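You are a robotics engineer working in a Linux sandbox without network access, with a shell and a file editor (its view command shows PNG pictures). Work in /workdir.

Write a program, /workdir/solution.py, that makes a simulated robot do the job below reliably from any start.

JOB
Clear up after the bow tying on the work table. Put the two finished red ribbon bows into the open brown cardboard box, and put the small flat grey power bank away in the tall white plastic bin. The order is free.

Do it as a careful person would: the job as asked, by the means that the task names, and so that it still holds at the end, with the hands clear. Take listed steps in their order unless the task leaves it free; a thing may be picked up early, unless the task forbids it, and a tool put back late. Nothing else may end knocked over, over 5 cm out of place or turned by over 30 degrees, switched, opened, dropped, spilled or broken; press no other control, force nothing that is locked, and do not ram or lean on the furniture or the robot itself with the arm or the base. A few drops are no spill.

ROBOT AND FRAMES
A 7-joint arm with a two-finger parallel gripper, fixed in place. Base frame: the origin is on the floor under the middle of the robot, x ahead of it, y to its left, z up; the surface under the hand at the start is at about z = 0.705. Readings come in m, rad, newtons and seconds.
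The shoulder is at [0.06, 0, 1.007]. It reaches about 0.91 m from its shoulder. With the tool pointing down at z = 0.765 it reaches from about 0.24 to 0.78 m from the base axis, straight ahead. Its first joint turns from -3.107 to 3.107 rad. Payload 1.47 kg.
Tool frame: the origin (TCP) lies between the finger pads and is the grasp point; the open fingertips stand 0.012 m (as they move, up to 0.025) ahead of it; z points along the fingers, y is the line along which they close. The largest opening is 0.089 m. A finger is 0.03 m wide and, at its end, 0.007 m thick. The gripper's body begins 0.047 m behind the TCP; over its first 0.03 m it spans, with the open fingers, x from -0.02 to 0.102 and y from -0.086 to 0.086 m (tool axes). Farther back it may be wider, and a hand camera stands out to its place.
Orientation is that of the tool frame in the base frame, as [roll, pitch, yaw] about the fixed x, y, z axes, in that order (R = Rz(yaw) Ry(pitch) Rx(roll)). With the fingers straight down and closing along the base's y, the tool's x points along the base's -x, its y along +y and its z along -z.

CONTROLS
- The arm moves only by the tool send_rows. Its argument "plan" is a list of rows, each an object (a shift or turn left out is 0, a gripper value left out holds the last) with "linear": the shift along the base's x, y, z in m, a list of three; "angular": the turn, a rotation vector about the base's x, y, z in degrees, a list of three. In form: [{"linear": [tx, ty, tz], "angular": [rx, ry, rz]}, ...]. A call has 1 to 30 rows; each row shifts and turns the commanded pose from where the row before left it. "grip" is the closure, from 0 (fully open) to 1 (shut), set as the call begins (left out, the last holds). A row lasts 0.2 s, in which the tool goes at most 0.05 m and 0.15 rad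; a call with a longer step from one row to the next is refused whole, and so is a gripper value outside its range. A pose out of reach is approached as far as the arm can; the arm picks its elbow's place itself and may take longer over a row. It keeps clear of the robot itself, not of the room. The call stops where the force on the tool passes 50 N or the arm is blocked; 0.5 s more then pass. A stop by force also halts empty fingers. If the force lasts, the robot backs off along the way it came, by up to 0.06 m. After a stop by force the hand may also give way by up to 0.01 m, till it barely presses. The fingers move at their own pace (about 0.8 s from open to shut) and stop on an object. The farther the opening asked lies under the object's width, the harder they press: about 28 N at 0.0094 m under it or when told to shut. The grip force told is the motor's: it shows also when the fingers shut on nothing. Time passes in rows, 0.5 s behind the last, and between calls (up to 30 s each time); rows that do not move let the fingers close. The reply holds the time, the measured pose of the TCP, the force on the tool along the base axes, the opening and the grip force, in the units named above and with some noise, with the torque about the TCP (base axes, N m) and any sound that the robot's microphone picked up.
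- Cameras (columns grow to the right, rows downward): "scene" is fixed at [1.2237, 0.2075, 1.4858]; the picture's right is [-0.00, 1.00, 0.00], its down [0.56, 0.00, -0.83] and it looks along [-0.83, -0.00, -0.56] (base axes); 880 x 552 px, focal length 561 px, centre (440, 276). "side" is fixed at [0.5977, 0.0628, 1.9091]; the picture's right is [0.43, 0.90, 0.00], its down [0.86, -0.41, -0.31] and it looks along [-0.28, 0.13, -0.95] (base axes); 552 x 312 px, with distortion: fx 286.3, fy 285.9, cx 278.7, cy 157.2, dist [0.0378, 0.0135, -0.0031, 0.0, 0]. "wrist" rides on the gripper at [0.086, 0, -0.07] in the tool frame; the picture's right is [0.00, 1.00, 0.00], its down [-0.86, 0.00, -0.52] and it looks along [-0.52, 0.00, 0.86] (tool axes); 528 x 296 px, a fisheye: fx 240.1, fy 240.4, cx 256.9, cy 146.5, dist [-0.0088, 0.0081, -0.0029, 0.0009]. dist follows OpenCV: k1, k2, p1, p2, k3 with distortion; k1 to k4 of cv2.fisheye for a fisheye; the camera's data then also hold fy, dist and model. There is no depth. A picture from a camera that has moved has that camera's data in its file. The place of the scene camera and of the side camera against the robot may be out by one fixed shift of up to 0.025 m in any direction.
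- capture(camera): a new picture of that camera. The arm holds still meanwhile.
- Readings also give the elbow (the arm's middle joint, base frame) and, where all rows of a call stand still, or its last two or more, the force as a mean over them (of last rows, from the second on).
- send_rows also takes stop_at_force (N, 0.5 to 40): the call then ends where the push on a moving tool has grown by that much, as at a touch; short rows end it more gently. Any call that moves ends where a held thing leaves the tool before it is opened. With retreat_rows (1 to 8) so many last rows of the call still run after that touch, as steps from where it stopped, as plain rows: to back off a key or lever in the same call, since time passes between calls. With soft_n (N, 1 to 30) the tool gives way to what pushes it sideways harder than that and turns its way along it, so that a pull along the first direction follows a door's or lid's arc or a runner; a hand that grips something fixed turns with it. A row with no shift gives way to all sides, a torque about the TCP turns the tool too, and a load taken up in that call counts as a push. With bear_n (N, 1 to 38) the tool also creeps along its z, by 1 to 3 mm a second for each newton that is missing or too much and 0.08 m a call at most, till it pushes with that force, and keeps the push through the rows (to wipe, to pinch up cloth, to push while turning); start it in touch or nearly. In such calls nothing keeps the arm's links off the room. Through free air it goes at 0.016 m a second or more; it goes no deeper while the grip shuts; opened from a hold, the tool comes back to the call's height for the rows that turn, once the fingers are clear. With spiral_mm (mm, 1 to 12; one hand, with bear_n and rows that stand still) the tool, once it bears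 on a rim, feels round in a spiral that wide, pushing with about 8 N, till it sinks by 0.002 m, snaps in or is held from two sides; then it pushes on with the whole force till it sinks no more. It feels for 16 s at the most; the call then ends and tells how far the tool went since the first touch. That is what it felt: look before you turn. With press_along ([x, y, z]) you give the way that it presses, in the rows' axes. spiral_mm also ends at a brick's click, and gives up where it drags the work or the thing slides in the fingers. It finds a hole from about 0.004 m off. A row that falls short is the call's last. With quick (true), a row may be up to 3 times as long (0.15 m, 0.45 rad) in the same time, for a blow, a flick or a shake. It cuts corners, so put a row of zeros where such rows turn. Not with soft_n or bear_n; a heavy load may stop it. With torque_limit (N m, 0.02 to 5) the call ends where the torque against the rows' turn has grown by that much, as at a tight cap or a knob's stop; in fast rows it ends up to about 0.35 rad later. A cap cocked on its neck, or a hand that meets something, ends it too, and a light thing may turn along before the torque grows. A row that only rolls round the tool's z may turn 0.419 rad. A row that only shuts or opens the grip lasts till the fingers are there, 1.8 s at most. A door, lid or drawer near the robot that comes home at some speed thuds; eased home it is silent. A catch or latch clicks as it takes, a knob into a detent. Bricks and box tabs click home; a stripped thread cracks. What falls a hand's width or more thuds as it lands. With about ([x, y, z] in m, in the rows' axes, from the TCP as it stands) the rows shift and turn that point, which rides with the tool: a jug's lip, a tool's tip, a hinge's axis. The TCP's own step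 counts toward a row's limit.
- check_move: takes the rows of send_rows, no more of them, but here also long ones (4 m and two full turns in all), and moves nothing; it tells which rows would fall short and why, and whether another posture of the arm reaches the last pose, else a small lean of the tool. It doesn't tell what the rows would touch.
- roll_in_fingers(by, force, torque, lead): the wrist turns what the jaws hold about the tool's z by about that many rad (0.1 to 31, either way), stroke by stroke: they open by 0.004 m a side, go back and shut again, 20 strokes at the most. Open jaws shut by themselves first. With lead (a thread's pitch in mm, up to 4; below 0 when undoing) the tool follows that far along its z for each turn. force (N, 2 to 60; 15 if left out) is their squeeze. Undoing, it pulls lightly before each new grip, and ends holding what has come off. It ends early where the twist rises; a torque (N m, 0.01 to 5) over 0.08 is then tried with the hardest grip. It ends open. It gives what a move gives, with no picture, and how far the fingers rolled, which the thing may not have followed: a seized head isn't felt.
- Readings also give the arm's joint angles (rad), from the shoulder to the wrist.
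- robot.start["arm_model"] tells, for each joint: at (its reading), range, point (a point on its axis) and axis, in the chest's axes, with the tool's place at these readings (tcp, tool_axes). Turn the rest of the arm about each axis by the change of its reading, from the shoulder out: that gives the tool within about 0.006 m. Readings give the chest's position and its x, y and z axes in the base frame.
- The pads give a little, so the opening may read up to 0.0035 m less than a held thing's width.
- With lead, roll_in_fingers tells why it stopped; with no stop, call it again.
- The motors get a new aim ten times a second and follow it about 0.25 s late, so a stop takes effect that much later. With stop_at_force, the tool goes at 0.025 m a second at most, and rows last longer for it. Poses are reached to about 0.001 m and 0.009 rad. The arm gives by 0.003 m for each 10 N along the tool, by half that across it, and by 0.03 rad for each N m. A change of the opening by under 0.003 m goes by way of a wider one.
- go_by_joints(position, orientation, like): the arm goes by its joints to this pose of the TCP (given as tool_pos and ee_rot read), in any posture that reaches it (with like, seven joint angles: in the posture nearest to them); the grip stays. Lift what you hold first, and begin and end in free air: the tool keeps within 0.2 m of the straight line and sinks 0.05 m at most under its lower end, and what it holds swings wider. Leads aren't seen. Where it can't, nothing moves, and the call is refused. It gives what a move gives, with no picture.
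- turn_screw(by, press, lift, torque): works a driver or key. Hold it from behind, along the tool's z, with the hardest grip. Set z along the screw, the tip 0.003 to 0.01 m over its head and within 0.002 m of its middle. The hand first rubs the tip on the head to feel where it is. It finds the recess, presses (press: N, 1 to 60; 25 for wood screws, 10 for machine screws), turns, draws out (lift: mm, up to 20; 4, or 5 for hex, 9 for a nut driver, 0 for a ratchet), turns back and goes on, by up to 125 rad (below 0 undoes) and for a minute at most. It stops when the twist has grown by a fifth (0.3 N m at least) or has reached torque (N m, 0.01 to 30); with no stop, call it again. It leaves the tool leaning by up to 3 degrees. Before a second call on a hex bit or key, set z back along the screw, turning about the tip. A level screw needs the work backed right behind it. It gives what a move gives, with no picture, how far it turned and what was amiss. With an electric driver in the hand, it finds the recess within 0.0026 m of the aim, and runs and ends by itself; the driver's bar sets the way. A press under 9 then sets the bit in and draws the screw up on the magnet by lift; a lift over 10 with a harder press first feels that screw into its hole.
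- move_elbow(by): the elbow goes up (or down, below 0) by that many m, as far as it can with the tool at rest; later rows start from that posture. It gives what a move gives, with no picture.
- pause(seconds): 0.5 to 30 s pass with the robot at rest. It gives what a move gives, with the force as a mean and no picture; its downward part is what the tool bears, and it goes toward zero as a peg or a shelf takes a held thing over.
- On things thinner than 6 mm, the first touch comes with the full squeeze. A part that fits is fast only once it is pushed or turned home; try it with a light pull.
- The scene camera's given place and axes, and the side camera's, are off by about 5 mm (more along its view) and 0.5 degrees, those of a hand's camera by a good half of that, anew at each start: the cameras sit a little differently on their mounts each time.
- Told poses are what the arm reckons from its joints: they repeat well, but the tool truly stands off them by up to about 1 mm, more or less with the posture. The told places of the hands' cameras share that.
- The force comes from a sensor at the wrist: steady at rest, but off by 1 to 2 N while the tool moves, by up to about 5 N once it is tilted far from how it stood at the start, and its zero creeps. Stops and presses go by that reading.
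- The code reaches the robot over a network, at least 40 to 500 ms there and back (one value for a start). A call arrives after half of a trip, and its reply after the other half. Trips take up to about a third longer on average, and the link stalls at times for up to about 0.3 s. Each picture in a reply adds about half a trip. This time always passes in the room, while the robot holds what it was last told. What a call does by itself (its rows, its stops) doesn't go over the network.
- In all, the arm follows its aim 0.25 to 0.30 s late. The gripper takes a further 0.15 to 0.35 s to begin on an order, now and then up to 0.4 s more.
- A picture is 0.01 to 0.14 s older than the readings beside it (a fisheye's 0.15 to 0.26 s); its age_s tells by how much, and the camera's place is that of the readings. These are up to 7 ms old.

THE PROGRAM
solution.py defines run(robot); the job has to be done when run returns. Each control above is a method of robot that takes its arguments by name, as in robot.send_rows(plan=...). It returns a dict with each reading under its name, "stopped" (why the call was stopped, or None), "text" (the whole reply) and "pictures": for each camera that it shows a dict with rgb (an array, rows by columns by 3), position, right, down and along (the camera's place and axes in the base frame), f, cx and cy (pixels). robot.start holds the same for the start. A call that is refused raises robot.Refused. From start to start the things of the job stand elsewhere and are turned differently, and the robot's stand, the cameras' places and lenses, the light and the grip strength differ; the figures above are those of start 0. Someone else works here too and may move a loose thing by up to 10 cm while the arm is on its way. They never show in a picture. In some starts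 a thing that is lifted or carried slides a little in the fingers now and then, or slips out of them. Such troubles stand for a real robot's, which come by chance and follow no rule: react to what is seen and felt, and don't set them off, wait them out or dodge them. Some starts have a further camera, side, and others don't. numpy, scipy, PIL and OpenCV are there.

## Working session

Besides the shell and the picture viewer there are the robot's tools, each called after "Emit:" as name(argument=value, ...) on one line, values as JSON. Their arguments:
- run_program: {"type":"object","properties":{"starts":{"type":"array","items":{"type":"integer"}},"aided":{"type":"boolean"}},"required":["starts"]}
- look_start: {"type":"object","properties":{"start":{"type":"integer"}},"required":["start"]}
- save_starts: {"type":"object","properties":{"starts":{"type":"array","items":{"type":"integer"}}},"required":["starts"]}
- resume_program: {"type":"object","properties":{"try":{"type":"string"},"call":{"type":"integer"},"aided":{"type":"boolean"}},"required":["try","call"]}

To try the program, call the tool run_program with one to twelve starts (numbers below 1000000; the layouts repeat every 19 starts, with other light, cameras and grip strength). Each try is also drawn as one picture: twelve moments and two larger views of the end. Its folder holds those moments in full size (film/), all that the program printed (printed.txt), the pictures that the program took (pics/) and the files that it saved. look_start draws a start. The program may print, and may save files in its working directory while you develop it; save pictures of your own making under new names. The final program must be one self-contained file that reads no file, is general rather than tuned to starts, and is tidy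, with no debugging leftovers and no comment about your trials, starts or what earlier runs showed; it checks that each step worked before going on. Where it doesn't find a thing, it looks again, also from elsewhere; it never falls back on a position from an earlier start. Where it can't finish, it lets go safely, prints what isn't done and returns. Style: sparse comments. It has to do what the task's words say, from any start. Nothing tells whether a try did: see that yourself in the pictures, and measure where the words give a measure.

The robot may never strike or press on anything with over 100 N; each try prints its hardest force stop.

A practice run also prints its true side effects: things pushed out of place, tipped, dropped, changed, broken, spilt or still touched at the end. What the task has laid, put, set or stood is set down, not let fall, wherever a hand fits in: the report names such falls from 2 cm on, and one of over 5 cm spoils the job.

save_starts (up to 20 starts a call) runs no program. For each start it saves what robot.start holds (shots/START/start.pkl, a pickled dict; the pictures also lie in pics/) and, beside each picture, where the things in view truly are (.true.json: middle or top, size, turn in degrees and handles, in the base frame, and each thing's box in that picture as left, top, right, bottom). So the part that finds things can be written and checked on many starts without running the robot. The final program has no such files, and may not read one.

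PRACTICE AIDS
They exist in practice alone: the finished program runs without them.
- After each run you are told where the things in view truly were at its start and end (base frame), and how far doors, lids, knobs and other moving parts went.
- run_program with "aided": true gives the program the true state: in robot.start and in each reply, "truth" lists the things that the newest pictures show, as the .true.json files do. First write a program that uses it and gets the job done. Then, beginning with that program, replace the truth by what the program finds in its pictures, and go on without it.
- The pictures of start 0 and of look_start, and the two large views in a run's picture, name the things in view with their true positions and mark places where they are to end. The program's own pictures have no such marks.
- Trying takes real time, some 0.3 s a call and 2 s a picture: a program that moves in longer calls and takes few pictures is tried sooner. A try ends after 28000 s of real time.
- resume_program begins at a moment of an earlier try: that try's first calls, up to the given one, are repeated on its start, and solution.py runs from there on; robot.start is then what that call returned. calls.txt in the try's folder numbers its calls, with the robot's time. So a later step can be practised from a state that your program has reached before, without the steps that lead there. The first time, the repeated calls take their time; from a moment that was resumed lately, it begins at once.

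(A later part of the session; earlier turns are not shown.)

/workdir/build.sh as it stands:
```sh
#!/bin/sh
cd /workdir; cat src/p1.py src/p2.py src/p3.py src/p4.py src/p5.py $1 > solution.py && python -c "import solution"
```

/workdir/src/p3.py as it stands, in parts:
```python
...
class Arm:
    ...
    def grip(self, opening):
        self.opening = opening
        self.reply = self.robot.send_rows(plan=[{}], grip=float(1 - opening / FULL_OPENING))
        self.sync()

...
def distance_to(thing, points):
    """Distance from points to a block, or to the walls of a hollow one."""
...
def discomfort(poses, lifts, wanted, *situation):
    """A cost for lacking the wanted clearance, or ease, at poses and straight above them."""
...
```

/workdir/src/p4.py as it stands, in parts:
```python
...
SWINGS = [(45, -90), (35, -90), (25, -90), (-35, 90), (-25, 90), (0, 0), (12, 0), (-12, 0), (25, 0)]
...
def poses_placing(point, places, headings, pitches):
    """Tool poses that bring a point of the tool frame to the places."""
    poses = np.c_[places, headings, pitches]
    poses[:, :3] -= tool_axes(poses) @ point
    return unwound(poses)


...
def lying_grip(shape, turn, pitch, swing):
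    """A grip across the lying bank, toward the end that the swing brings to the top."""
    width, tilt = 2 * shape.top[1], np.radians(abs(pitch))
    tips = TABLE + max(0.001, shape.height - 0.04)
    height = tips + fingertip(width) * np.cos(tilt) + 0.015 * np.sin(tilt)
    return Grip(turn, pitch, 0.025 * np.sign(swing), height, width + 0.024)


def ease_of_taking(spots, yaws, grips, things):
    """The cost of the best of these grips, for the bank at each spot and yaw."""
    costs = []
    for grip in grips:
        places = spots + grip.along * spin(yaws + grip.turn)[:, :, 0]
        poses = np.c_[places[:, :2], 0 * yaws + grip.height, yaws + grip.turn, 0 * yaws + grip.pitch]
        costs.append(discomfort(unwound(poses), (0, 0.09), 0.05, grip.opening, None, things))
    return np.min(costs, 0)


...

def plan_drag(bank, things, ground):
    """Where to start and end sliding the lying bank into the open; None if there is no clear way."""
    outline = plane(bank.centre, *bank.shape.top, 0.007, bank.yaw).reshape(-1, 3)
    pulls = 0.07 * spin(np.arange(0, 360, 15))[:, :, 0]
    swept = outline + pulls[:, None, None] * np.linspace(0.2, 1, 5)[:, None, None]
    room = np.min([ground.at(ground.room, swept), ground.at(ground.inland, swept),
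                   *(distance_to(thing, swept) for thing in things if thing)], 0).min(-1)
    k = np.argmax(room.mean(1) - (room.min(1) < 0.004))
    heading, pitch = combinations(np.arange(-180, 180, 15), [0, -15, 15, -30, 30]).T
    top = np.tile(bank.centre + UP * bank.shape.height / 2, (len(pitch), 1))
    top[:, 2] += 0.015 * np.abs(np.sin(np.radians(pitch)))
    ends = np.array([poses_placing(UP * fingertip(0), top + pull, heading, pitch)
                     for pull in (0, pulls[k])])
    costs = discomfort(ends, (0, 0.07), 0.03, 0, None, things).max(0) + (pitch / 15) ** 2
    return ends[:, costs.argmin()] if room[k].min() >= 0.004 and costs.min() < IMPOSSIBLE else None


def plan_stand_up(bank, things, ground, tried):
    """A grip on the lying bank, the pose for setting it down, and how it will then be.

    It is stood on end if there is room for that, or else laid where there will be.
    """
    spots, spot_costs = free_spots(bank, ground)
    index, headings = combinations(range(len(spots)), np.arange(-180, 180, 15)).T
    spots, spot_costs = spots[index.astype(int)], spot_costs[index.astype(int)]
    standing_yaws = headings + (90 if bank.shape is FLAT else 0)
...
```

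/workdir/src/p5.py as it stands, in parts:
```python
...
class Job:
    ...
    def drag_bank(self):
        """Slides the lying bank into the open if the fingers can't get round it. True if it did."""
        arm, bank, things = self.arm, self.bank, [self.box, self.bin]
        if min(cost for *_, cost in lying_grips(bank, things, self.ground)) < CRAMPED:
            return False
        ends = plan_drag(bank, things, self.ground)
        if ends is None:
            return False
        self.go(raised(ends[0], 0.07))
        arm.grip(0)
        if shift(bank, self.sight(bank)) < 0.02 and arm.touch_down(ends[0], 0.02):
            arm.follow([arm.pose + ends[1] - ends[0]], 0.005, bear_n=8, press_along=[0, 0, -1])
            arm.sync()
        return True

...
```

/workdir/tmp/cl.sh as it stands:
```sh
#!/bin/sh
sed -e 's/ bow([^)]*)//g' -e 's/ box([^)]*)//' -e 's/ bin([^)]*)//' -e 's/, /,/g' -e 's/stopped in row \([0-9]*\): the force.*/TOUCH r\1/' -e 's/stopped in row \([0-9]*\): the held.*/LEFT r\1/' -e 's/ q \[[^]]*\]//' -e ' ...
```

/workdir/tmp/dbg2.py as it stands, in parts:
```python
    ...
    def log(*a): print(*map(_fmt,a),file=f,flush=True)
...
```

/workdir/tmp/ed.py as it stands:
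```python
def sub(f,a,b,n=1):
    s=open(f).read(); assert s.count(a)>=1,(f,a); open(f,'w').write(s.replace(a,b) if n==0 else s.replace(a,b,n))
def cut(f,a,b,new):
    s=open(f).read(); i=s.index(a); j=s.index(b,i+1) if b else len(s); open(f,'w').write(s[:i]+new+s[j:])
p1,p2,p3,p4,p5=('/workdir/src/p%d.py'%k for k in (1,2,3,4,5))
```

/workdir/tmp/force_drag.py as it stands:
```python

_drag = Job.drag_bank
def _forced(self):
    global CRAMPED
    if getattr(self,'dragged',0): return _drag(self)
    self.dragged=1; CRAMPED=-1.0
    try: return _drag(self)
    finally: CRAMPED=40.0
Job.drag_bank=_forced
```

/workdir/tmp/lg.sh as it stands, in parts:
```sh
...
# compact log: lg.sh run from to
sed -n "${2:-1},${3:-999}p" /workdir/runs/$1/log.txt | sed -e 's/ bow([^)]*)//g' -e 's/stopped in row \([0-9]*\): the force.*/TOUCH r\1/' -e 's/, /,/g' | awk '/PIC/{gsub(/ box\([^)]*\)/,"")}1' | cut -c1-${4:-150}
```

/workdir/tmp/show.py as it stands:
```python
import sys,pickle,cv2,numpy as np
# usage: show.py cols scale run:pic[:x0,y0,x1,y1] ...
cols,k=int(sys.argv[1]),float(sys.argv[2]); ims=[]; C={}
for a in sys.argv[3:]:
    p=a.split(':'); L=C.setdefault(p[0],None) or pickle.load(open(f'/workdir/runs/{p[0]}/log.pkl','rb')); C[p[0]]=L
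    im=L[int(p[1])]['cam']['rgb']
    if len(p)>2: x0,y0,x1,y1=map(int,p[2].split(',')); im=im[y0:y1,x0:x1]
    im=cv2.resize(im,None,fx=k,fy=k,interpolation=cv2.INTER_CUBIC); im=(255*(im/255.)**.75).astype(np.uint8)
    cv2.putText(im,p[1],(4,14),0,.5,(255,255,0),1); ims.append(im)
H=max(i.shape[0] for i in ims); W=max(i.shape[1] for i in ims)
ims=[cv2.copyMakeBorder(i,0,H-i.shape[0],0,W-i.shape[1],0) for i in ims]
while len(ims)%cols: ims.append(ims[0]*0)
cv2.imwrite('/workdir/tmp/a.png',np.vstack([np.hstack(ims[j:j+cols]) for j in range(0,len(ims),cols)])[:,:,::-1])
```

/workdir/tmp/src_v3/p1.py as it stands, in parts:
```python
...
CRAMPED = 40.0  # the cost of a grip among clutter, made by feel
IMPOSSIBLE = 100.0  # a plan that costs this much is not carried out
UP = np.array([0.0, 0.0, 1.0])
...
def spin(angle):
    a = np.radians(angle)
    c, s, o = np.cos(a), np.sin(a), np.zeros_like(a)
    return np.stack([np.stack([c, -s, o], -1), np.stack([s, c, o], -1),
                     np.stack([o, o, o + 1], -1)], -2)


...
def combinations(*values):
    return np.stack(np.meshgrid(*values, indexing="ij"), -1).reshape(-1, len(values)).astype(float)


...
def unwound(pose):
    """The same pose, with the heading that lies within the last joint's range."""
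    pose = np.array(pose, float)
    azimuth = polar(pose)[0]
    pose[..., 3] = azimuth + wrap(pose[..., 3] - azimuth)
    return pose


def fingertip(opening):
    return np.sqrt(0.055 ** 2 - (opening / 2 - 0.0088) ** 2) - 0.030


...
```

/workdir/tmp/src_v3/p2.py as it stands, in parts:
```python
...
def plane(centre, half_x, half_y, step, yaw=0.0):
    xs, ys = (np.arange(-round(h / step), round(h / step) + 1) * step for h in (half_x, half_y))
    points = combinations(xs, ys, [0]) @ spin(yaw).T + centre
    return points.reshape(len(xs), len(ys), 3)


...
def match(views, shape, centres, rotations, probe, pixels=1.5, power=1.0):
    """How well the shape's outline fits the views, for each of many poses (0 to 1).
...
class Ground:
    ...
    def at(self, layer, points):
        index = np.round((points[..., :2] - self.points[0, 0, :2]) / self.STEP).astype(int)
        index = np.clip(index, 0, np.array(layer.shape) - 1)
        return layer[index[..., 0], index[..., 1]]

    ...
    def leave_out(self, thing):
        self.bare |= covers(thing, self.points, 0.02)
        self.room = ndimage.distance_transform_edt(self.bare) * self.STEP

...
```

```bash
cd /workdir; for s in 40 42; do echo "== $s"; tail -32 runs/031_start$s/log.txt | sed -e 's/ box([^)]*)//' -e 's/ bin([^)]*)//' -e 's/ bank([^)]*)//' -e 's/, /,/g' -e 's/ q \[[^]]*\]//' -e 's/ el[01]\.[0-9]*//' | cut -c1-130; done; ls runs/031_start40 runs/031_start40/pics | head -30
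```

```text
== 40
 6 PIC 1 bow(0.636 0.137 0.713 y96.0 t0) bow(0.649 0.230 0.713 y-94.0 t0)
identify BIN(0.356 0.617 120 s0.69) BOX(0.366 -0.079 112 s0.85) FLAT(0.349 0.270 90 s0.88) [bow(0.634 0.134 276 s1.27),bow(0.648 0
 7 t23 n19 [0.634,0.134,0.812] h96 p0 F [-0.1,0.0,0.0] w0.0888 g0  
 8 t25 n1 [0.634,0.134,0.812] h96 p0 F [0.2,0.1,-0.1] w0.0405 g0  
 9 PIC 2 bow(0.636 0.137 0.713 y96.0 t0) bow(0.649 0.230 0.713 y-94.0 t0)
sight bow(0.637 0.134 276 s1.23) shift 0.003
 10 t28 n5 [0.638,0.134,0.803] h96 p-0 F [0.0,0.0,0.2] w0.0400 g0  
 11 t32 n13 [0.637,0.134,0.743] h96 p-0 F [-0.1,0.0,0.4] w0.0400 g0  
 12 PIC 3 bow(0.636 0.137 0.713 y96.0 t0) bow(0.649 0.230 0.713 y-94.0 t0)
sight bow(0.637 0.134 276 s1.03) shift 0
surround done
 13 t34 n5 [0.637,0.134,0.743] h96 p-0 F [0.0,0.1,0.2] w0.0400 g0  
 14 t36 n5 [0.637,0.134,0.739] h96 p-0 F [-0.1,-0.1,0.3] w0.0405 g0  
 15 t38 n1 [0.637,0.134,0.739] h96 p-0 F [0.0,-0.2,0.3] w0.0192 g0  
 16 t40 n1 [0.638,0.134,0.74] h96 p-0 F [0.2,0.0,0.8] w0.0127 g6  
 17 t42 n9 [0.638,0.134,0.829] h96 p-0 F [0.0,0.2,0.0] w0.0127 g6  
 18 t45 n9 [0.637,0.134,0.742] h96 p0 F [0.2,0.1,0.2] w0.0127 g6  
 19 t47 n1 [0.637,0.134,0.742] h96 p0 F [0.0,0.0,0.2] w0.0405 g0  
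 20 t49 n9 [0.636,0.134,0.812] h96 p0 F [0.1,-0.1,0.1] w0.0405 g0  
 21 t51 n5 [0.636,0.134,0.812] h96 p0 F [-0.1,0.0,0.0] w0.0405 g0  
 22 t53 n1 [0.636,0.134,0.812] h96 p0 F [0.0,-0.1,-0.1] w0.0405 g0  
 23 PIC 4 bow(0.628 0.137 0.725 y96.0 t16) bow(0.650 0.231 0.714 y-93.0 t0)
sight bow(0.629 0.133 276 s1.28) shift 0.008062
 24 t55 n5 [0.63,0.134,0.803] h96 p-0 F [0.1,0.0,0.1] w0.0405 g0  
 25 t59 n13 [0.629,0.133,0.743] h96 p-0 F [0.4,-0.1,0.3] w0.0405 g0  
 26 PIC 5 bow(0.630 0.135 0.717 y93.0 t10) bow(0.650 0.231 0.714 y-93.0 t0)
sight bow(0.631 0.133 272 s1.04) shift 0.004793
surround done
 27 t62 n5 [0.629,0.133,0.743] h96 p-0 F [0.5,-0.2,0.3] w0.0405 g0  
 28 t64 n5 [0.629,0.134,0.739] h96 p-0 F [0.3,0.0,0.2] w0.0405 g0  
 29 t65 n1 [0.629,0.134,0.739] h96 p-0 F [-0.1,0.2,0.4] w0.0196 g0  
 30 t66 n1 [0.896,-0.368,1.341] h59 p-1 F [5197.7,3717.2,-72072.3] w0.0092 g14 stopped in row 1: the simulation cannot go on; the 
== 42
 72 PIC 12 bow(0.516 0.184 0.714 y95.0 t0) bow(0.525 0.274 0.722 y-85.0 t18)
sight bow(0.514 0.178 276 s1.18) shift 0.06826
 73 t136 n6 [0.513,0.178,0.812] h96 p0 F [0.2,0.4,0.0] w0.0396 g0  
 74 t137 n1 [0.514,0.178,0.812] h96 p-0 F [0.3,0.1,0.1] w0.0396 g0  
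 75 PIC 13 bow(0.516 0.184 0.714 y95.0 t0) bow(0.525 0.274 0.722 y-85.0 t18)
sight bow(0.514 0.181 276 s1.15) shift 0.003
 76 t139 n5 [0.514,0.181,0.803] h96 p0 F [0.2,-0.3,0.1] w0.0396 g0  
 77 t142 n13 [0.514,0.181,0.742] h96 p0 F [0.2,0.3,0.2] w0.0396 g0  
 78 PIC 14 bow(0.516 0.184 0.714 y95.0 t0) bow(0.525 0.274 0.722 y-85.0 t18)
sight bow(0.513 0.182 276 s0.94) shift 0.001414
surround done
 79 t144 n5 [0.514,0.181,0.743] h96 p0 F [0.2,0.3,0.2] w0.0396 g0  
 80 t146 n5 [0.514,0.181,0.74] h96 p0 F [0.1,0.1,0.2] w0.0396 g0  
 81 t147 n1 [0.514,0.181,0.74] h96 p0 F [0.2,0.2,0.3] w0.0184 g0  
 82 t149 n1 [0.514,0.181,0.74] h96 p0 F [0.1,0.2,0.2] w0.0128 g5  
 83 t151 n9 [0.514,0.181,0.829] h96 p-0 F [0.3,0.0,-0.2] w0.0128 g5  
 84 t154 n9 [0.514,0.181,0.742] h96 p-0 F [0.0,0.1,0.2] w0.0128 g6  
 85 t155 n1 [0.514,0.181,0.742] h96 p-0 F [0.0,0.1,0.3] w0.0396 g0  
 86 t158 n9 [0.514,0.181,0.812] h96 p-0 F [0.2,0.2,0.2] w0.0396 g0  
 87 t159 n5 [0.514,0.181,0.812] h96 p-0 F [0.2,0.1,0.3] w0.0396 g0  
 88 t160 n1 [0.514,0.181,0.812] h96 p-0 F [0.3,0.1,0.1] w0.0396 g0  
 89 PIC 15 bow(0.504 0.183 0.729 y97.0 t8) bow(0.524 0.273 0.721 y-85.0 t17)
sight bow(0.503 0.178 276 s1.28) shift 0.0114
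 90 t162 n5 [0.503,0.178,0.803] h96 p0 F [0.6,0.1,0.0] w0.0396 g0  
 91 t166 n13 [0.504,0.178,0.743] h96 p0 F [0.6,0.2,0.2] w0.0396 g0  
 92 PIC 16 bow(0.505 0.183 0.726 y97.0 t15) bow(0.524 0.273 0.721 y-85.0 t17)
sight bow(0.503 0.178 280 s1.04) shift 0.002793
surround done
 93 t168 n5 [0.504,0.178,0.743] h96 p0 F [0.4,0.2,0.0] w0.0396 g0  
 94 t169 n5 [0.504,0.178,0.739] h96 p0 F [0.4,0.0,0.3] w0.0396 g0  
 95 t171 n1 [0.503,0.178,0.739] h96 p0 F [0.2,0.0,0.1] w0.0187 g0  
 96 t171 n1 [0.74,-0.408,1.503] h71 p-7 F [121730991.6,1349072.6,11599336.6] w0.0311 g12 stopped in row 1: the simulation cannot g
runs/031_start40:
calls.txt
film
film.png
log.txt
pics
printed.txt
solution.py
win.txt

runs/031_start40/pics:
000_scene.json
000_scene.png
000_side.json
000_side.png
000_wrist.json
000_wrist.png
005_wrist.json
005_wrist.png
008_wrist.json
008_wrist.png
012_wrist.json
012_wrist.png
016_wrist.json
016_wrist.png
030_wrist.json
030_wrist.png
034_wrist.json
034_wrist.png
```

```bash
cd /workdir && for s in 109 49 38 39; do echo "== $s"; grep PIC runs/031_start$s/log.txt | sed -e 's/ box([^)]*)//' -e 's/ bin([^)]*)//' -e 's/ bank([^)]*)//' | awk 'NR>2 && NR%2==1' | head -10 | cut -c1-120; done
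```

```text
== 109
 9 PIC 2 bow(0.586 0.187 0.713 y96.0 t0) bow(0.599 0.280 0.713 y-94.0 t0)
 23 PIC 4 bow(0.580 0.185 0.726 y97.0 t11) bow(0.603 0.281 0.714 y-93.0 t0)
 37 PIC 6 bow(0.600 0.190 0.723 y100.0 t19) bow(0.609 0.286 0.714 y-92.0 t0)
 43 PIC 8 bow(0.599 0.190 0.715 y99.0 t3) bow(0.609 0.286 0.714 y-92.0 t0)
 57 PIC 10 bow(0.631 0.198 0.723 y106.0 t18) bow(0.630 0.290 0.714 y-86.0 t4)
 71 PIC 12 bow(0.648 0.205 0.722 y109.0 t19) bow(0.639 0.297 0.714 y-85.0 t4)
 77 PIC 14 bow(0.648 0.205 0.722 y109.0 t19) bow(0.639 0.297 0.714 y-85.0 t4)
 91 PIC 16 bow(0.648 0.205 0.723 y109.0 t19) bow(0.647 0.299 0.725 y-87.0 t15)
 105 PIC 18 bow(0.627 0.195 0.723 y119.0 t23) bow(0.625 0.292 0.727 y-82.0 t15)
 111 PIC 20 bow(0.627 0.195 0.723 y119.0 t23) bow(0.624 0.292 0.717 y-82.0 t6)
== 49
 9 PIC 2 bow(0.636 0.187 0.713 y96.0 t0) bow(0.649 0.280 0.713 y-94.0 t0)
 24 PIC 4 bow(0.631 0.187 0.724 y97.0 t18) bow(0.650 0.281 0.714 y-93.0 t0)
 38 PIC 6 bow(0.644 0.190 0.724 y97.0 t19) bow(0.657 0.287 0.714 y-92.0 t0)
 52 PIC 8 bow(0.627 0.180 0.771 y108.0 t70) bow(0.673 0.290 0.727 y-88.0 t5)
 58 PIC 10 bow(0.630 0.194 0.723 y148.0 t159) bow(0.661 0.290 0.714 y-92.0 t0)
 70 PIC 12 bow(0.630 0.196 0.723 y152.0 t158) bow(0.658 0.292 0.714 y-90.0 t0)
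 78 PIC 14 bow(0.630 0.196 0.723 y152.0 t158) bow(0.658 0.292 0.714 y-90.0 t0)
 92 PIC 16 bow(0.630 0.195 0.724 y152.0 t158) bow(0.663 0.292 0.722 y-92.0 t13)
 106 PIC 18 bow(0.618 0.194 0.724 y162.0 t157) bow(0.652 0.291 0.717 y-91.0 t8)
 120 PIC 20 bow(0.603 0.189 0.724 y164.0 t155) bow(0.626 0.295 0.724 y-89.0 t17)
== 38
 10 PIC 2 bow(0.686 0.137 0.713 y96.0 t0) bow(0.699 0.230 0.713 y-94.0 t0)
 24 PIC 4 bow(0.677 0.137 0.726 y97.0 t15) bow(0.700 0.230 0.714 y-94.0 t0)
 38 PIC 6 bow(0.657 0.123 0.725 y76.0 t11) bow(0.704 0.235 0.714 y-97.0 t0)
 44 PIC 8 bow(0.657 0.123 0.725 y76.0 t11) bow(0.704 0.235 0.714 y-97.0 t0)
 51 PIC 10 bow(0.657 0.123 0.725 y76.0 t11) bow(0.704 0.235 0.714 y-97.0 t0)
 58 PIC 12 bow(0.657 0.123 0.725 y76.0 t11) bow(0.704 0.235 0.714 y-97.0 t0)
 67 PIC 14 bow(0.657 0.123 0.725 y76.0 t11) bow(0.704 0.235 0.714 y-97.0 t0)
 73 PIC 16 bow(0.657 0.123 0.725 y76.0 t11) bow(0.704 0.235 0.714 y-97.0 t0)
 80 PIC 18 bow(0.657 0.123 0.725 y76.0 t11) bow(0.704 0.235 0.714 y-97.0 t0)
 87 PIC 20 bow(0.657 0.123 0.725 y76.0 t11) bow(0.704 0.235 0.714 y-97.0 t0)
== 39
 10 PIC 2 bow(0.636 0.137 0.713 y96.0 t0) bow(0.649 0.230 0.713 y-94.0 t0)
 24 PIC 4 bow(0.628 0.135 0.726 y93.0 t14) bow(0.651 0.232 0.714 y-93.0 t0)
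 38 PIC 6 bow(0.648 0.137 0.726 y95.0 t16) bow(0.661 0.235 0.714 y-91.0 t0)
 44 PIC 8 bow(0.647 0.137 0.715 y96.0 t0) bow(0.661 0.235 0.714 y-91.0 t0)
 58 PIC 10 bow(0.667 0.149 0.721 y114.0 t18) bow(0.669 0.236 0.714 y-89.0 t0)
 70 PIC 12 bow(0.672 0.150 0.715 y121.0 t8) bow(0.680 0.237 0.713 y-86.0 t0)
```

```bash
cd /workdir && python - <<'E'
import re,glob
n=0;b=0;k=0
for f in sorted(glob.glob('runs/01[78]_*/log.txt')+glob.glob('runs/02[1368]_*/log.txt')+glob.glob('runs/027_*/log.txt')+glob.glob('runs/031_*/log.txt')):
    L=open(f).read().split('\n'); n+=1
    prevw=None
    for i,l in enumerate(L):
        m=re.match(r' (\d+) t(\d+) n(\d+) \[(.*?)\] .* w(\S+) g(\S+)',l)
        if not m: continue
        w=float(m[5])
        if 'held thing left' in l or (prevw and .0114<prevw<.0135 and w<.0113 and int(m[3])>1):
            bow=prevw<.0135
            nxt=next((x for x in L[i:] if 'PIC' in x),'')
            print(f.split('/')[1],'BOW ' if bow else 'bank',m[4],' '.join(re.findall(r'bow\([^)]*\)' if bow else r'bank\([^)]*\)',nxt)))
        prevw=w
print(n)
E
```

```text
017_start38 bank 0.431, 0.178, 0.881 bank(0.427 0.182 0.761 y-137.0 t90)
018_start41 bank 0.382, 0.396, 0.886 bank(0.384 0.397 0.761 y-151.0 t90)
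018_start44 bank 0.353, 0.272, 0.889 bank(0.357 0.220 0.733 y-77.0 t90)
018_start44 bank 0.438, 0.253, 0.886 bank(0.440 0.253 0.761 y76.0 t90)
018_start44 bank 0.326, 0.391, 1.152 bank(0.135 0.257 0.010 y-28.0 t0)
018_start50 bank 0.425, 0.418, 0.896 bank(0.434 0.418 0.761 y-168.0 t90)
021_start50 bank 0.408, 0.359, 0.826 bank(0.374 0.372 0.715 y109.0 t0)
021_start50 bank 0.444, 0.338, 0.895 bank(0.452 0.344 0.761 y-47.0 t90)
021_start53 bank 0.435, 0.395, 0.884 bank(0.433 0.395 0.761 y103.0 t90)
021_start54 bank 0.351, 0.268, 0.889 bank(0.285 0.238 0.715 y31.0 t0)
021_start54 bank 0.43, 0.298, 0.887 bank(0.367 0.283 0.733 y-165.0 t90)
023_start101 bank 0.35, 0.27, 0.804 bank(0.349 0.270 0.715 y91.0 t0)
023_start101 bank 0.46, 0.315, 0.812 bank(0.463 0.308 0.715 y-176.0 t0)
023_start101 bank 0.359, 0.277, 0.838 bank(0.332 0.341 0.715 y105.0 t0)
023_start104 bank 0.349, 0.144, 0.813 bank(0.351 0.153 0.715 y83.0 t0)
023_start104 bank 0.349, 0.128, 0.811 bank(0.359 0.148 0.715 y88.0 t0)
023_start104 bank 0.366, 0.135, 0.874 bank(0.365 0.134 0.715 y73.0 t0)
023_start104 bank 0.373, 0.155, 0.812 bank(0.372 0.145 0.715 y87.0 t0)
023_start105 bank 0.384, 0.369, 0.885 bank(0.386 0.368 0.761 y105.0 t90)
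023_start105 bank 0.35, 0.514, 1.122 bank(0.702 0.425 0.732 y161.0 t6)
023_start109 bank 0.301, 0.319, 0.81 bank(0.304 0.319 0.715 y78.0 t0)
47
```

```bash
cd /workdir && python tmp/show.py 3 1.3 031_start40:2:100,40,420,296 031_start40:3:100,40,420,296 031_start40:4:100,40,420,296 031_start40:5:100,40,420,296 031_start42:15:100,40,420,296 031_start42:16:100,40,420,296
```

```text
Traceback (most recent call last):
  File "/workdir/tmp/show.py", line 5, in <module>
    p=a.split(':'); L=C.setdefault(p[0],None) or pickle.load(open(f'/workdir/runs/{p[0]}/log.pkl','rb')); C[p[0]]=L
                                                             ~~~~^^^^^^^^^^^^^^^^^^^^^^^^^^^^^^^^^^^^^^
FileNotFoundError: [Errno 2] No such file or directory: '/workdir/runs/031_start40/log.pkl'
```

View /workdir/tmp/a.png

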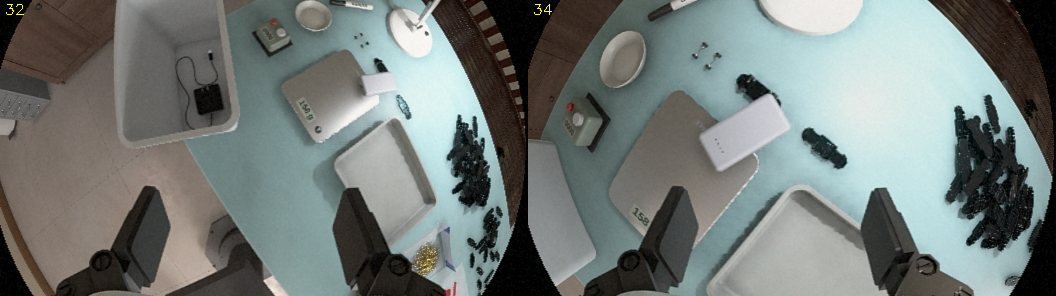

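```bash
cd /workdir && cat tmp/debug.py tmp/force_drag.py > tmp/dbg2.py; ./build.sh tmp/dbg2.py; sed -n 100,110p runs/023_start105/calls.txt; sed -n 144,150p runs/023_start105/log.txt | tmp/cl.sh 110
```

```text
100 232.7 s capture
101 235.2 s send_rows
102 235.4 s capture
103 239.0 s send_rows
104 240.7 s send_rows
105 244.7 s send_rows
106 244.9 s capture
107 248.6 s send_rows
108 248.8 s capture
109 259.0 s send_rows
110 259.1 s capture
 103 t239 n18 [0.35,0.514,1.122] h46 p23 F [-0.9,0.6,-0.7] w0.0099 g0 LEFT r14
RETRY in lower_into_bin it slipped out of the fingers
RETRY in move_bank it slipped out of the fingers
recover done
 104 t241 n1 [0.353,0.512,1.123] h46 p23 F [0.1,0.3,0.5] w0.0885 g0  
 105 t245 n17 [0.438,0.033,1.199] h5 p31 F [0.3,0.5,-0.3] w0.0885 g0  
 106 PIC 31 bank(0.702 0.425 0.732 y161.0 t6)
```

Emit:
resume_program(try="025_start40", call=12, aided=true)

```text
start 40: the program ran to its end; ended at 280 s after 98 calls; force stops 0; side effects: none; picture: runs/032_start40/film.png
truly, at the start (base frame, m): ribbon bow middle [0.636, 0.137, 0.713], turned 96.0 degrees; small packing box middle [0.363, -0.078, 0.745], turned -158.0 degrees; ribbon bow middle [0.649, 0.23, 0.713], turned -94.0 degrees; grey power bank middle [0.35, 0.27, 0.715], turned 90.0 degrees; white plastic bin middle [0.356, 0.617, 0.84], turned -60.0 degrees
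truly, at the end (base frame, m): ribbon bow middle [0.376, -0.131, 0.713], turned 113.0 degrees; small packing box middle [0.363, -0.078, 0.745], turned -158.0 degrees; ribbon bow middle [0.353, -0.029, 0.714], turned -69.0 degrees; grey power bank middle [0.383, 0.571, 0.765], turned -177.0 degrees; white plastic bin middle [0.356, 0.617, 0.84], turned -60.0 degrees
truly, parts that move: kitchen scale tare button slides from 0 (shut) to 2 (open) mm: -0 at the start, -0 to -0 on the way, -0 at the end; tally counter count key slides from 0 (shut) to 5 (open) mm: -0 at the start, -0 to -0 on the way, -0 at the end; tally counter clear key slides from 0 (shut) to 5 (open) mm: -0 at the start, -0 to -0 on the way, -0 at the end
Done.
```

```bash
cd /workdir && d=$(ls -d runs/*_start40 | tail -1); echo $d; grep -A24 plan_drag $d/log.txt | tmp/cl.sh 150; ./build.sh tmp/debug.py
```

```text
runs/032_start40
plan_drag None
 51 t160 n1 [0.324,0.424,1.18] h58 p31 F [0.2,0.0,0.1] w0.0888 g0  
 52 t164 n14 [0.38,0.578,1.14] h120 p31 F [0.1,-0.2,-0.3] w0.0888 g0  
 53 PIC 14 bank(0.467 0.272 0.715 y95.0 t0)
sight BIN(0.357 0.615 120 s0.67) shift 0.001996
plan_stand_up Grip(0 -25 0.025 0.732 0.08) [0.442,0.314,0.786,105.0,65.0] END(0.437 0.331 195 s1.00)
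 54 t170 n17 [0.466,0.296,0.802] h94 p-25 F [-0.2,-0.2,0.3] w0.0888 g0  
 55 t171 n1 [0.466,0.296,0.803] h94 p-25 F [0.0,-0.3,0.5] w0.0797 g0  
 56 PIC 15 bank(0.467 0.272 0.715 y95.0 t0)
sight FLAT(0.468 0.268 94 s0.79) shift 0.003671
 57 t174 n5 [0.466,0.292,0.792] h95 p-25 F [0.0,-0.2,0.5] w0.0797 g0  
 58 t178 n13 [0.466,0.293,0.732] h95 p-25 F [0.1,-0.1,0.4] w0.0797 g0  
 59 PIC 16 bank(0.467 0.272 0.715 y95.0 t0)
sight FLAT(0.469 0.261 95 s0.65) shift 0.006886
surround done
 60 t180 n1 [0.466,0.293,0.733] h95 p-25 F [-1.1,-0.4,3.0] w0.0560 g27  
 61 t183 n9 [0.466,0.292,0.812] h95 p-25 F [0.0,-0.3,-1.6] w0.0560 g27  
 62 t188 n19 [0.443,0.314,0.836] h105 p65 F [0.3,0.3,-2.5] w0.0560 g27  
 63 t190 n7 [0.442,0.314,0.806] h105 p65 F [0.2,0.6,-2.3] w0.0560 g27  
 64 t195 n30 [0.443,0.314,0.782] h105 p65 F [0.0,0.3,-0.5] w0.0560 g27 TOUCH r18
 65 t196 n1 [0.443,0.314,0.782] h105 p65 F [0.1,0.4,-0.6] w0.0804 g0  
 66 t199 n10 [0.442,0.314,0.862] h105 p65 F [0.1,0.6,-0.6] w0.0804 g0  
stand_bank_up done
plan_top_grip Grip(180 12 -0.003 0.808 0.05)
 67 t206 n26 [0.434,0.33,0.877] h15 p12 F [0.0,0.1,0.2] w0.0804 g0  
```

```bash
cd /workdir/tmp && python - <<'E'
from ed import *
sub(p5,'''        arm, bank, things = self.arm, self.bank, [self.box, self.bin]
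        if min(cost''','''        arm, bank, things = self.arm, self.bank, [self.box, self.bin]
        self.ground.leave_out(bank)
        if min(cost''')
E
cd ..; cat tmp/debug.py tmp/force_drag.py > tmp/dbg2.py; ./build.sh tmp/dbg2.py
```

```text
(no output)
```

Emit:
resume_program(try="025_start40", call=12, aided=true)

```text
start 40: the program ran to its end; ended at 314 s after 108 calls; force stops 0; side effects: none; picture: runs/033_start40/film.png
truly, at the start (base frame, m): ribbon bow middle [0.636, 0.137, 0.713], turned 96.0 degrees; small packing box middle [0.363, -0.078, 0.745], turned -158.0 degrees; ribbon bow middle [0.649, 0.23, 0.713], turned -94.0 degrees; grey power bank middle [0.35, 0.27, 0.715], turned 90.0 degrees; white plastic bin middle [0.356, 0.617, 0.84], turned -60.0 degrees
truly, at the end (base frame, m): ribbon bow middle [0.375, -0.131, 0.713], turned 112.0 degrees; small packing box middle [0.363, -0.078, 0.745], turned -158.0 degrees; ribbon bow middle [0.353, -0.03, 0.714], turned -68.0 degrees; grey power bank middle [0.375, 0.583, 0.765], turned -14.0 degrees; white plastic bin middle [0.356, 0.617, 0.84], turned -60.0 degrees
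truly, parts that move: kitchen scale tare button slides from 0 (shut) to 2 (open) mm: -0 at the start, -0 to -0 on the way, -0 at the end; tally counter count key slides from 0 (shut) to 5 (open) mm: -0 at the start, -0 to -0 on the way, -0 at the end; tally counter clear key slides from 0 (shut) to 5 (open) mm: -0 at the start, -0 to -0 on the way, -0 at the end
Done.
```

```bash
cd /workdir && d=$(ls -d runs/*_start40 | tail -1); echo $d; grep -A22 plan_drag $d/log.txt | tmp/cl.sh 150; ./build.sh tmp/debug.py
```

```text
runs/033_start40
plan_drag [[0.467,0.268,0.749,-75.0,0.0],[0.397,0.268,0.749,-75.0,0.0]]
 50 t165 n25 [0.468,0.269,0.819] h-75 p0 F [0.1,-0.2,0.3] w0.0888 g0  
 51 t168 n1 [0.467,0.269,0.819] h-75 p-0 F [0.2,-0.2,0.1] w0.0000 g22  
 52 PIC 14 bank(0.467 0.272 0.715 y95.0 t0)
sight FLAT(0.470 0.275 95 s0.92) shift 0.007487
 53 t172 n11 [0.467,0.27,0.77] h-75 p0 F [0.3,-0.2,0.5] w0.0000 g23  
 54 t175 n30 [0.467,0.269,0.75] h-75 p0 F [0.1,-0.3,0.9] w0.0000 g23 TOUCH r15
 55 t179 n15 [0.4,0.27,0.75] h-75 p0 F [2.8,0.1,6.5] w0.0000 g22  
move_bank done
 56 t182 n10 [0.397,0.269,0.826] h-75 p0 F [0.2,0.0,0.1] w0.0000 g22  
recover done
 57 t184 n1 [0.397,0.269,0.826] h-75 p0 F [0.3,-0.1,-0.1] w0.0888 g0  
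 58 t189 n17 [0.438,0.033,1.2] h5 p31 F [0.0,0.0,-0.2] w0.0888 g0  
 59 PIC 15 bank(0.399 0.273 0.715 y95.0 t0)
 60 t194 n15 [0.325,0.424,1.18] h58 p31 F [0.2,0.1,-0.2] w0.0888 g0  
 61 PIC 16 bank(0.399 0.273 0.715 y95.0 t0)
identify BIN(0.356 0.617 120 s0.69) BOX(0.366 -0.078 111 s0.84) FLAT(0.399 0.272 96 s0.89) [] boxed 1.498 mount [0.003,0.002,-0.007]
confirm_bank FLAT(0.399 0.272 96 s0.89)
 62 t199 n1 [0.325,0.424,1.18] h58 p31 F [0.3,0.1,-0.1] w0.0888 g0  
 63 t203 n14 [0.378,0.578,1.139] h120 p31 F [0.0,0.3,0.0] w0.0888 g0  
 64 PIC 17 bank(0.399 0.273 0.715 y95.0 t0)
sight BIN(0.356 0.615 120 s0.67) shift 0.001753
plan_stand_up Grip(0 35 -0.025 0.732 0.08) [0.382,0.276,0.786,165.0,-55.0] END(0.399 0.272 255 s1.00)
```

Emit:
resume_program(try="023_start105", call=105, aided=true)

```text
start 105: the program ran to its end; ended at 817 s after 187 calls; force stops 0; side effects: none; picture: runs/034_start105/film.png
truly, at the start (base frame, m): ribbon bow middle [0.586, 0.087, 0.713], turned 96.0 degrees; small packing box middle [0.404, -0.168, 0.745], turned 155.0 degrees; ribbon bow middle [0.6, 0.18, 0.713], turned -94.0 degrees; grey power bank middle [0.3, 0.22, 0.715], turned 90.0 degrees; white plastic bin middle [0.316, 0.656, 0.84], turned 67.0 degrees
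truly, at the end (base frame, m): ribbon bow middle [0.374, -0.211, 0.713], turned 65.0 degrees; small packing box middle [0.404, -0.168, 0.745], turned 155.0 degrees; ribbon bow middle [0.433, -0.127, 0.714], turned -113.0 degrees; grey power bank middle [0.814, 0.36, 0.715], turned 159.0 degrees; white plastic bin middle [0.316, 0.656, 0.84], turned 67.0 degrees
truly, parts that move: kitchen scale tare button slides from 0 (shut) to 2 (open) mm: -0 at the start, -0 to -0 on the way, -0 at the end; tally counter count key slides from 0 (shut) to 5 (open) mm: -0 at the start, -0 to -0 on the way, -0 at the end; tally counter clear key slides from 0 (shut) to 5 (open) mm: -0 at the start, -0 to -0 on the way, -0 at the end; desk lamp switch slides from 0 (shut) to 2 (open) mm: -0 at the start, -0 to -0 on the way, -0 at the end
Looking again: there is no room to take the power bank
Looking again: there is no room to take the power bank
Looking again: there is no room to take the power bank
Looking again: there is no room to take the power bank
Looking again: there is no room to take the power bank
Looking again: there is no room to take the power bank
Looking again: there is no room to take the power bank
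Looking again: there is no room to take the power bank
Looking again: there is no room to take the power bank
Looking again: there is no room to take the power bank
Not done: the power bank is not in the bin
```

```bash
cd /workdir && grep -v "^RETRY in \(surround\|stand\|plan\)" runs/034_start105/log.txt | sed -n 1,75p | tmp/cl.sh 140; python tmp/show.py 2 1.2 034_start105:2 034_start105:3 034_start105:6 034_start105:9
```

```text
recover done
 1 t247 n1 [0.438,0.033,1.259] h5 p31 F [0.4,0.3,0.1] w0.0885 g0  
 2 t249 n6 [0.438,0.033,1.201] h5 p31 F [0.3,0.3,0.3] w0.0885 g0  
 3 PIC 0 bank(0.702 0.425 0.732 y161.0 t6)
 4 t253 n15 [0.325,0.425,1.18] h58 p31 F [0.3,0.3,0.3] w0.0885 g0  
 5 PIC 1 bank(0.702 0.425 0.732 y161.0 t6)
identify BIN(0.316 0.657 67 s0.74) BOX(0.392 -0.180 65 s0.66) FLAT(0.706 0.429 156 s0.66) [] boxed 0.9184 mount [0.0,-0.003,-0.0]
 6 t263 n23 [0.404,-0.241,1.201] h-35 p31 F [0.5,0.6,0.1] w0.0885 g0  
 7 PIC 2 bank(0.702 0.425 0.732 y161.0 t6)
identify BIN(0.316 0.657 67 s0.74) BOX(0.402 -0.162 67 s0.73) FLAT(0.706 0.431 158 s0.68) [] boxed 1.649 mount [0.0,-0.003,-0.0]
 8 t275 n24 [0.692,0.354,0.931] h40 p31 F [0.6,0.4,-0.1] w0.0885 g0  
 9 PIC 3 bank(0.702 0.425 0.732 y161.0 t6)
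 10 t277 n7 [0.628,0.43,0.931] h40 p31 F [0.4,0.0,0.1] w0.0885 g0  
 11 PIC 4 bank(0.702 0.425 0.732 y161.0 t6)
confirm_bank FLAT(0.701 0.425 160 s0.77)
plan_drag [[0.689,0.425,0.754,-0.0,30.0],[0.75,0.39,0.754,0.0,30.0]]
 12 t281 n10 [0.69,0.425,0.824] h-0 p30 F [0.4,0.4,-0.1] w0.0885 g0  
 13 t283 n1 [0.69,0.425,0.824] h-0 p30 F [0.6,0.3,0.0] w0.0000 g21  
 14 PIC 5 bank(0.702 0.425 0.732 y161.0 t6)
sight FLAT(0.701 0.424 161 s0.79) shift 0.00138
 15 t286 n11 [0.689,0.425,0.774] h0 p30 F [0.3,0.8,0.2] w0.0000 g21  
 16 t288 n30 [0.689,0.426,0.772] h0 p30 F [0.2,0.2,0.6] w0.0000 g21 TOUCH r5
 17 t291 n15 [0.749,0.39,0.759] h0 p30 F [0.1,0.0,2.2] w0.0000 g21  
move_bank done
 18 t294 n10 [0.749,0.391,0.838] h0 p30 F [0.2,0.3,0.1] w0.0000 g21  
recover done
 19 t296 n1 [0.75,0.39,0.838] h0 p30 F [0.4,0.5,0.0] w0.0888 g0  
 20 t301 n20 [0.438,0.033,1.2] h5 p31 F [0.4,0.7,0.0] w0.0888 g0  
 21 t302 JOINTS [0.438,0.032,1.2] [5,-40,0,125,0,64,0] 
 22 PIC 6 bank(0.754 0.394 0.721 y159.0 t12)
 23 t306 n15 [0.324,0.425,1.18] h58 p31 F [0.4,0.6,0.3] w0.0888 g0  
 24 PIC 7 bank(0.754 0.394 0.721 y159.0 t12)
identify BIN(0.315 0.657 67 s0.74) BOX(0.401 -0.164 66 s0.76) FLAT(0.754 0.392 158 s0.80) [] boxed 0.9128 mount [0.0,-0.003,-0.0]
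 25 t316 n23 [0.404,-0.24,1.2] h-35 p31 F [0.3,0.6,0.2] w0.0888 g0  
 26 PIC 8 bank(0.754 0.394 0.721 y159.0 t12)
identify BIN(0.315 0.657 67 s0.74) BOX(0.402 -0.161 66 s0.74) FLAT(0.756 0.394 155 s0.80) [] boxed 1.638 mount [0.0,-0.003,-0.0]
confirm_bank FLAT(0.756 0.394 155 s0.80)
plan_drag [[0.745,0.388,0.754,30.0,30.0],[0.806,0.353,0.754,30.0,30.0]]
 27 t328 n27 [0.744,0.389,0.824] h30 p30 F [0.4,1.2,0.5] w0.0888 g0  
 28 t330 n1 [0.744,0.389,0.824] h30 p30 F [0.5,1.0,0.4] w0.0000 g22  
 29 PIC 9 bank(0.754 0.394 0.721 y159.0 t12)
sight FLAT(0.752 0.393 159 s0.85) shift 0.007702
 30 t333 n11 [0.746,0.388,0.774] h30 p30 F [0.6,0.8,0.5] w0.0000 g22  
 31 t337 n30 [0.746,0.387,0.758] h30 p30 F [0.4,0.5,1.0] w0.0000 g22 TOUCH r14
 32 t340 n15 [0.807,0.355,0.753] h30 p30 F [-2.0,2.0,7.9] w0.0000 g22  
move_bank done
 33 t343 n10 [0.806,0.352,0.826] h30 p30 F [0.3,0.2,0.2] w0.0000 g21  
recover done
 34 t345 n1 [0.806,0.352,0.826] h30 p30 F [0.4,0.5,0.4] w0.0888 g0  
 35 t350 n20 [0.439,0.033,1.2] h5 p31 F [0.4,0.3,0.2] w0.0888 g0  
 36 PIC 10 bank(0.814 0.360 0.715 y159.0 t0)
 37 t354 n15 [0.325,0.424,1.18] h58 p31 F [0.4,0.6,0.3] w0.0888 g0  
 38 PIC 11 bank(0.814 0.360 0.715 y159.0 t0)
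identify BIN(0.315 0.657 67 s0.74) BOX(0.400 -0.161 66 s0.78) FLAT(0.810 0.356 159 s0.78) [] boxed 0.9216 mount [0.0,-0.003,-0.0]
 39 t363 n23 [0.404,-0.241,1.201] h-35 p31 F [0.5,0.9,0.1] w0.0888 g0  
 40 PIC 12 bank(0.814 0.360 0.715 y159.0 t0)
identify BIN(0.315 0.657 67 s0.74) BOX(0.397 -0.169 65 s0.70) FLAT(0.810 0.356 158 s0.78) [] boxed 1.64 mount [0.0,-0.003,-0.0]
 41 t375 n23 [0.771,0.288,0.93] h20 p31 F [0.3,0.5,0.5] w0.0888 g0  
 42 PIC 13 bank(0.814 0.360 0.715 y159.0 t0)
 43 t377 n7 [0.737,0.382,0.93] h20 p31 F [0.8,0.4,0.4] w0.0888 g0  
 44 PIC 14 bank(0.814 0.360 0.715 y159.0 t0)
confirm_bank FLAT(0.812 0.360 159 s0.75)
plan_drag None
 45 t379 n1 [0.737,0.382,0.93] h20 p31 F [0.7,0.5,0.1] w0.0888 g0  
 46 t384 n18 [0.297,0.616,1.14] h67 p31 F [0.5,0.6,0.3] w0.0888 g0  
 47 PIC 15 bank(0.814 0.360 0.715 y159.0 t0)
sight BIN(0.316 0.656 68 s0.66) shift 0.002831
RETRY in move_bank there is no room to take the power bank
recover done
 48 t385 n1 [0.297,0.615,1.14] h67 p31 F [0.7,0.4,0.4] w0.0888 g0  
 49 t390 n21 [0.438,0.033,1.2] h5 p31 F [0.4,0.7,0.3] w0.0888 g0  
 50 PIC 16 bank(0.814 0.360 0.715 y159.0 t0)
 51 t394 n15 [0.325,0.424,1.18] h58 p31 F [0.9,0.3,0.4] w0.0888 g0  
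 52 PIC 17 bank(0.814 0.360 0.715 y159.0 t0)
identify BIN(0.316 0.657 68 s0.75) BOX(0.402 -0.163 68 s0.74) FLAT(0.810 0.357 159 s0.79) [] boxed 0.9168 mount [0.0,-0.003,-0.0]
```

View /workdir/tmp/a.png

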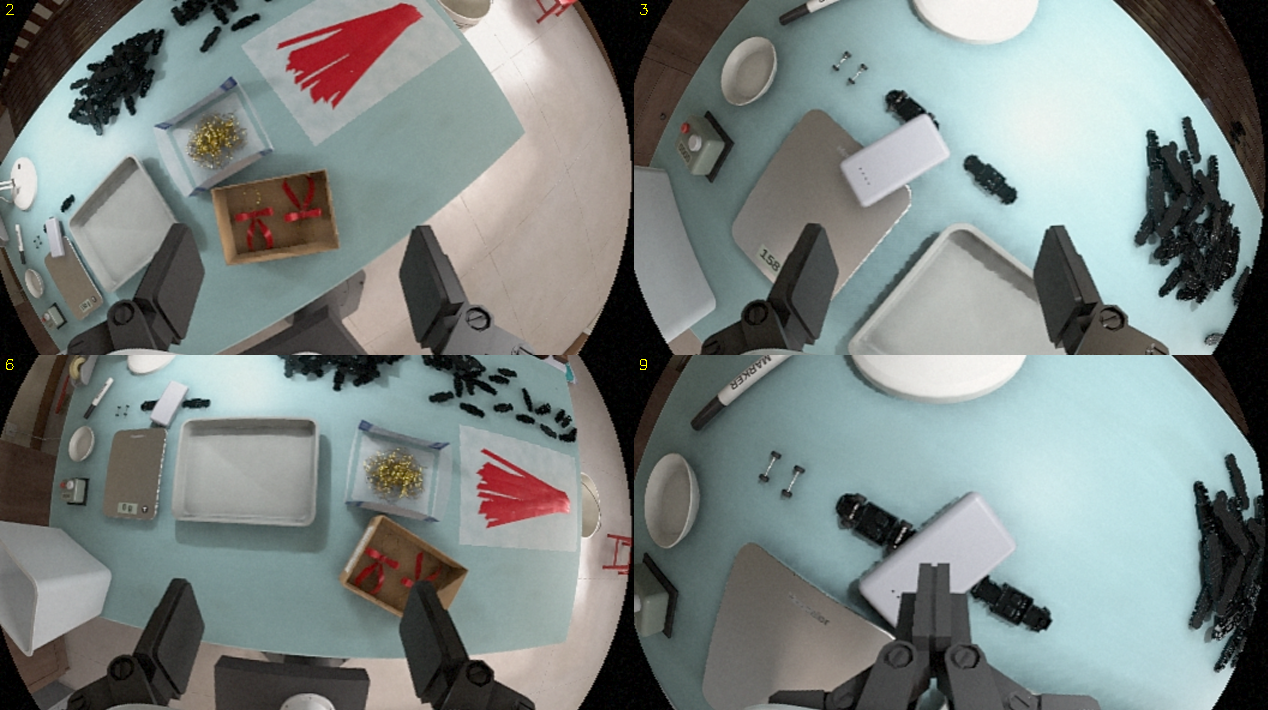

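```bash
cd /workdir/tmp && cat lv.py; python - <<'E'
from ed import *
sub(p4,'def ease_of_taking(spots, yaws, grips, things):','def ease_of_taking(spots, yaws, grips, things, ground=None):')
sub(p4,'''        costs.append(discomfort(unwound(poses), (0, 0.09), 0.05, grip.opening, None, things))''','''        costs.append(discomfort(unwound(poses), (0, 0.09), 0.05, grip.opening, None, things, ground))''')
cut(p4,'def plan_drag(bank, things, ground):','def plan_stand_up(','''def plan_drag(bank, things, ground):
    """Poses for sliding the lying bank to where it can be taken; None if there is no clear way."""
    direction, length = combinations(np.arange(0, 360, 15), [0.05, 0.08, 0.11]).T
    pulls = length[:, None] * spin(direction)[:, :, 0]
    outline = plane(bank.centre, *bank.shape.top, 0.007, bank.yaw).reshape(-1, 3)
    swept = outline + pulls[:, None, None] * np.linspace(0.2, 1, 6)[:, None, None]
    room = np.min([ground.at(ground.room, swept), ground.at(ground.inland, swept),
                   *(distance_to(thing, swept) for thing in things if thing)], 0).min(-1)
    grips = [lying_grip(bank.shape, turn, *swing) for swing in SWINGS for turn in (0, 180)]
    later = (ease_of_taking(bank.centre + pulls, 0 * length + bank.yaw, grips, things, ground)
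             + IMPOSSIBLE * (room.min(1) < 0.004) - 100 * room.mean(1) + 20 * length)
    heading, pitch = combinations(np.arange(-180, 180, 15), [0, -15, 15, -30, 30, 45]).T
    top = bank.centre + UP * (bank.shape.height / 2 + 0.015 * np.abs(np.sin(np.radians(pitch))))[:, None]
    ends = np.array([poses_placing(UP * fingertip(0), top + pull, heading, pitch)
                     for pull in (0, pulls[later.argmin()])])
    costs = discomfort(ends, (0, 0.07), 0.03, 0, None, things).max(0) + (pitch / 15) ** 2
    return ends[:, costs.argmin()] if later.min() < CRAMPED and costs.min() < IMPOSSIBLE else None


''')
E
cd ..; ./build.sh tmp/debug.py
```

```text
import sys,pickle; sys.path.insert(0,'/workdir')
from solution import *
from PIL import Image
class Run:
    def __init__(s,name):
        s.name=name; s.L=pickle.load(open(f'/workdir/runs/{name}/log.pkl','rb'))
        s.tint=table_tint(s.L[0]['cam']['rgb'])
        import re
        m=re.search(r'mount (\[.*\])',open(f'/workdir/runs/{name}/log.txt').read()); s.mount=np.array(eval(m.group(1))) if m else np.zeros(3)
    def view(s,k,load=None):
        e=s.L[k]; r=e['reply']; ax=Rotation.from_euler('xyz',r['ee_rot']).as_matrix(); pos=np.array(r['tool_pos'])
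        cam=dict(e['cam']); cam['position']=np.asarray(cam['position'])-ax@s.mount
        h=hand_outlines(r['width'])+([load.corners] if load else [])
        return View(cam,s.tint,[carry(p,pos,ax) for p in h])
    def truth(s,k,word):
        return [t for t in s.L[k]['truth'] if t['name'].endswith(word)]
def draw(v,things,scale=2):
    im=cv2.resize((255*(v.camera['rgb']/255.)**.75).astype(np.uint8),None,fx=scale,fy=scale,interpolation=cv2.INTER_CUBIC)
    for t in things:
        for p in v.project(carry(t.shape.points,t.centre,spin(t.yaw))): cv2.circle(im,tuple(((p+.5)*scale).astype(int).tolist()),1,(255,0,255),-1)
    return im
def save(ims,cols=2):
    while len(ims)%cols: ims.append(ims[0]*0)
    cv2.imwrite('/workdir/tmp/a.png',np.vstack([np.hstack(ims[j:j+cols]) for j in range(0,len(ims),cols)])[:,:,::-1])
```

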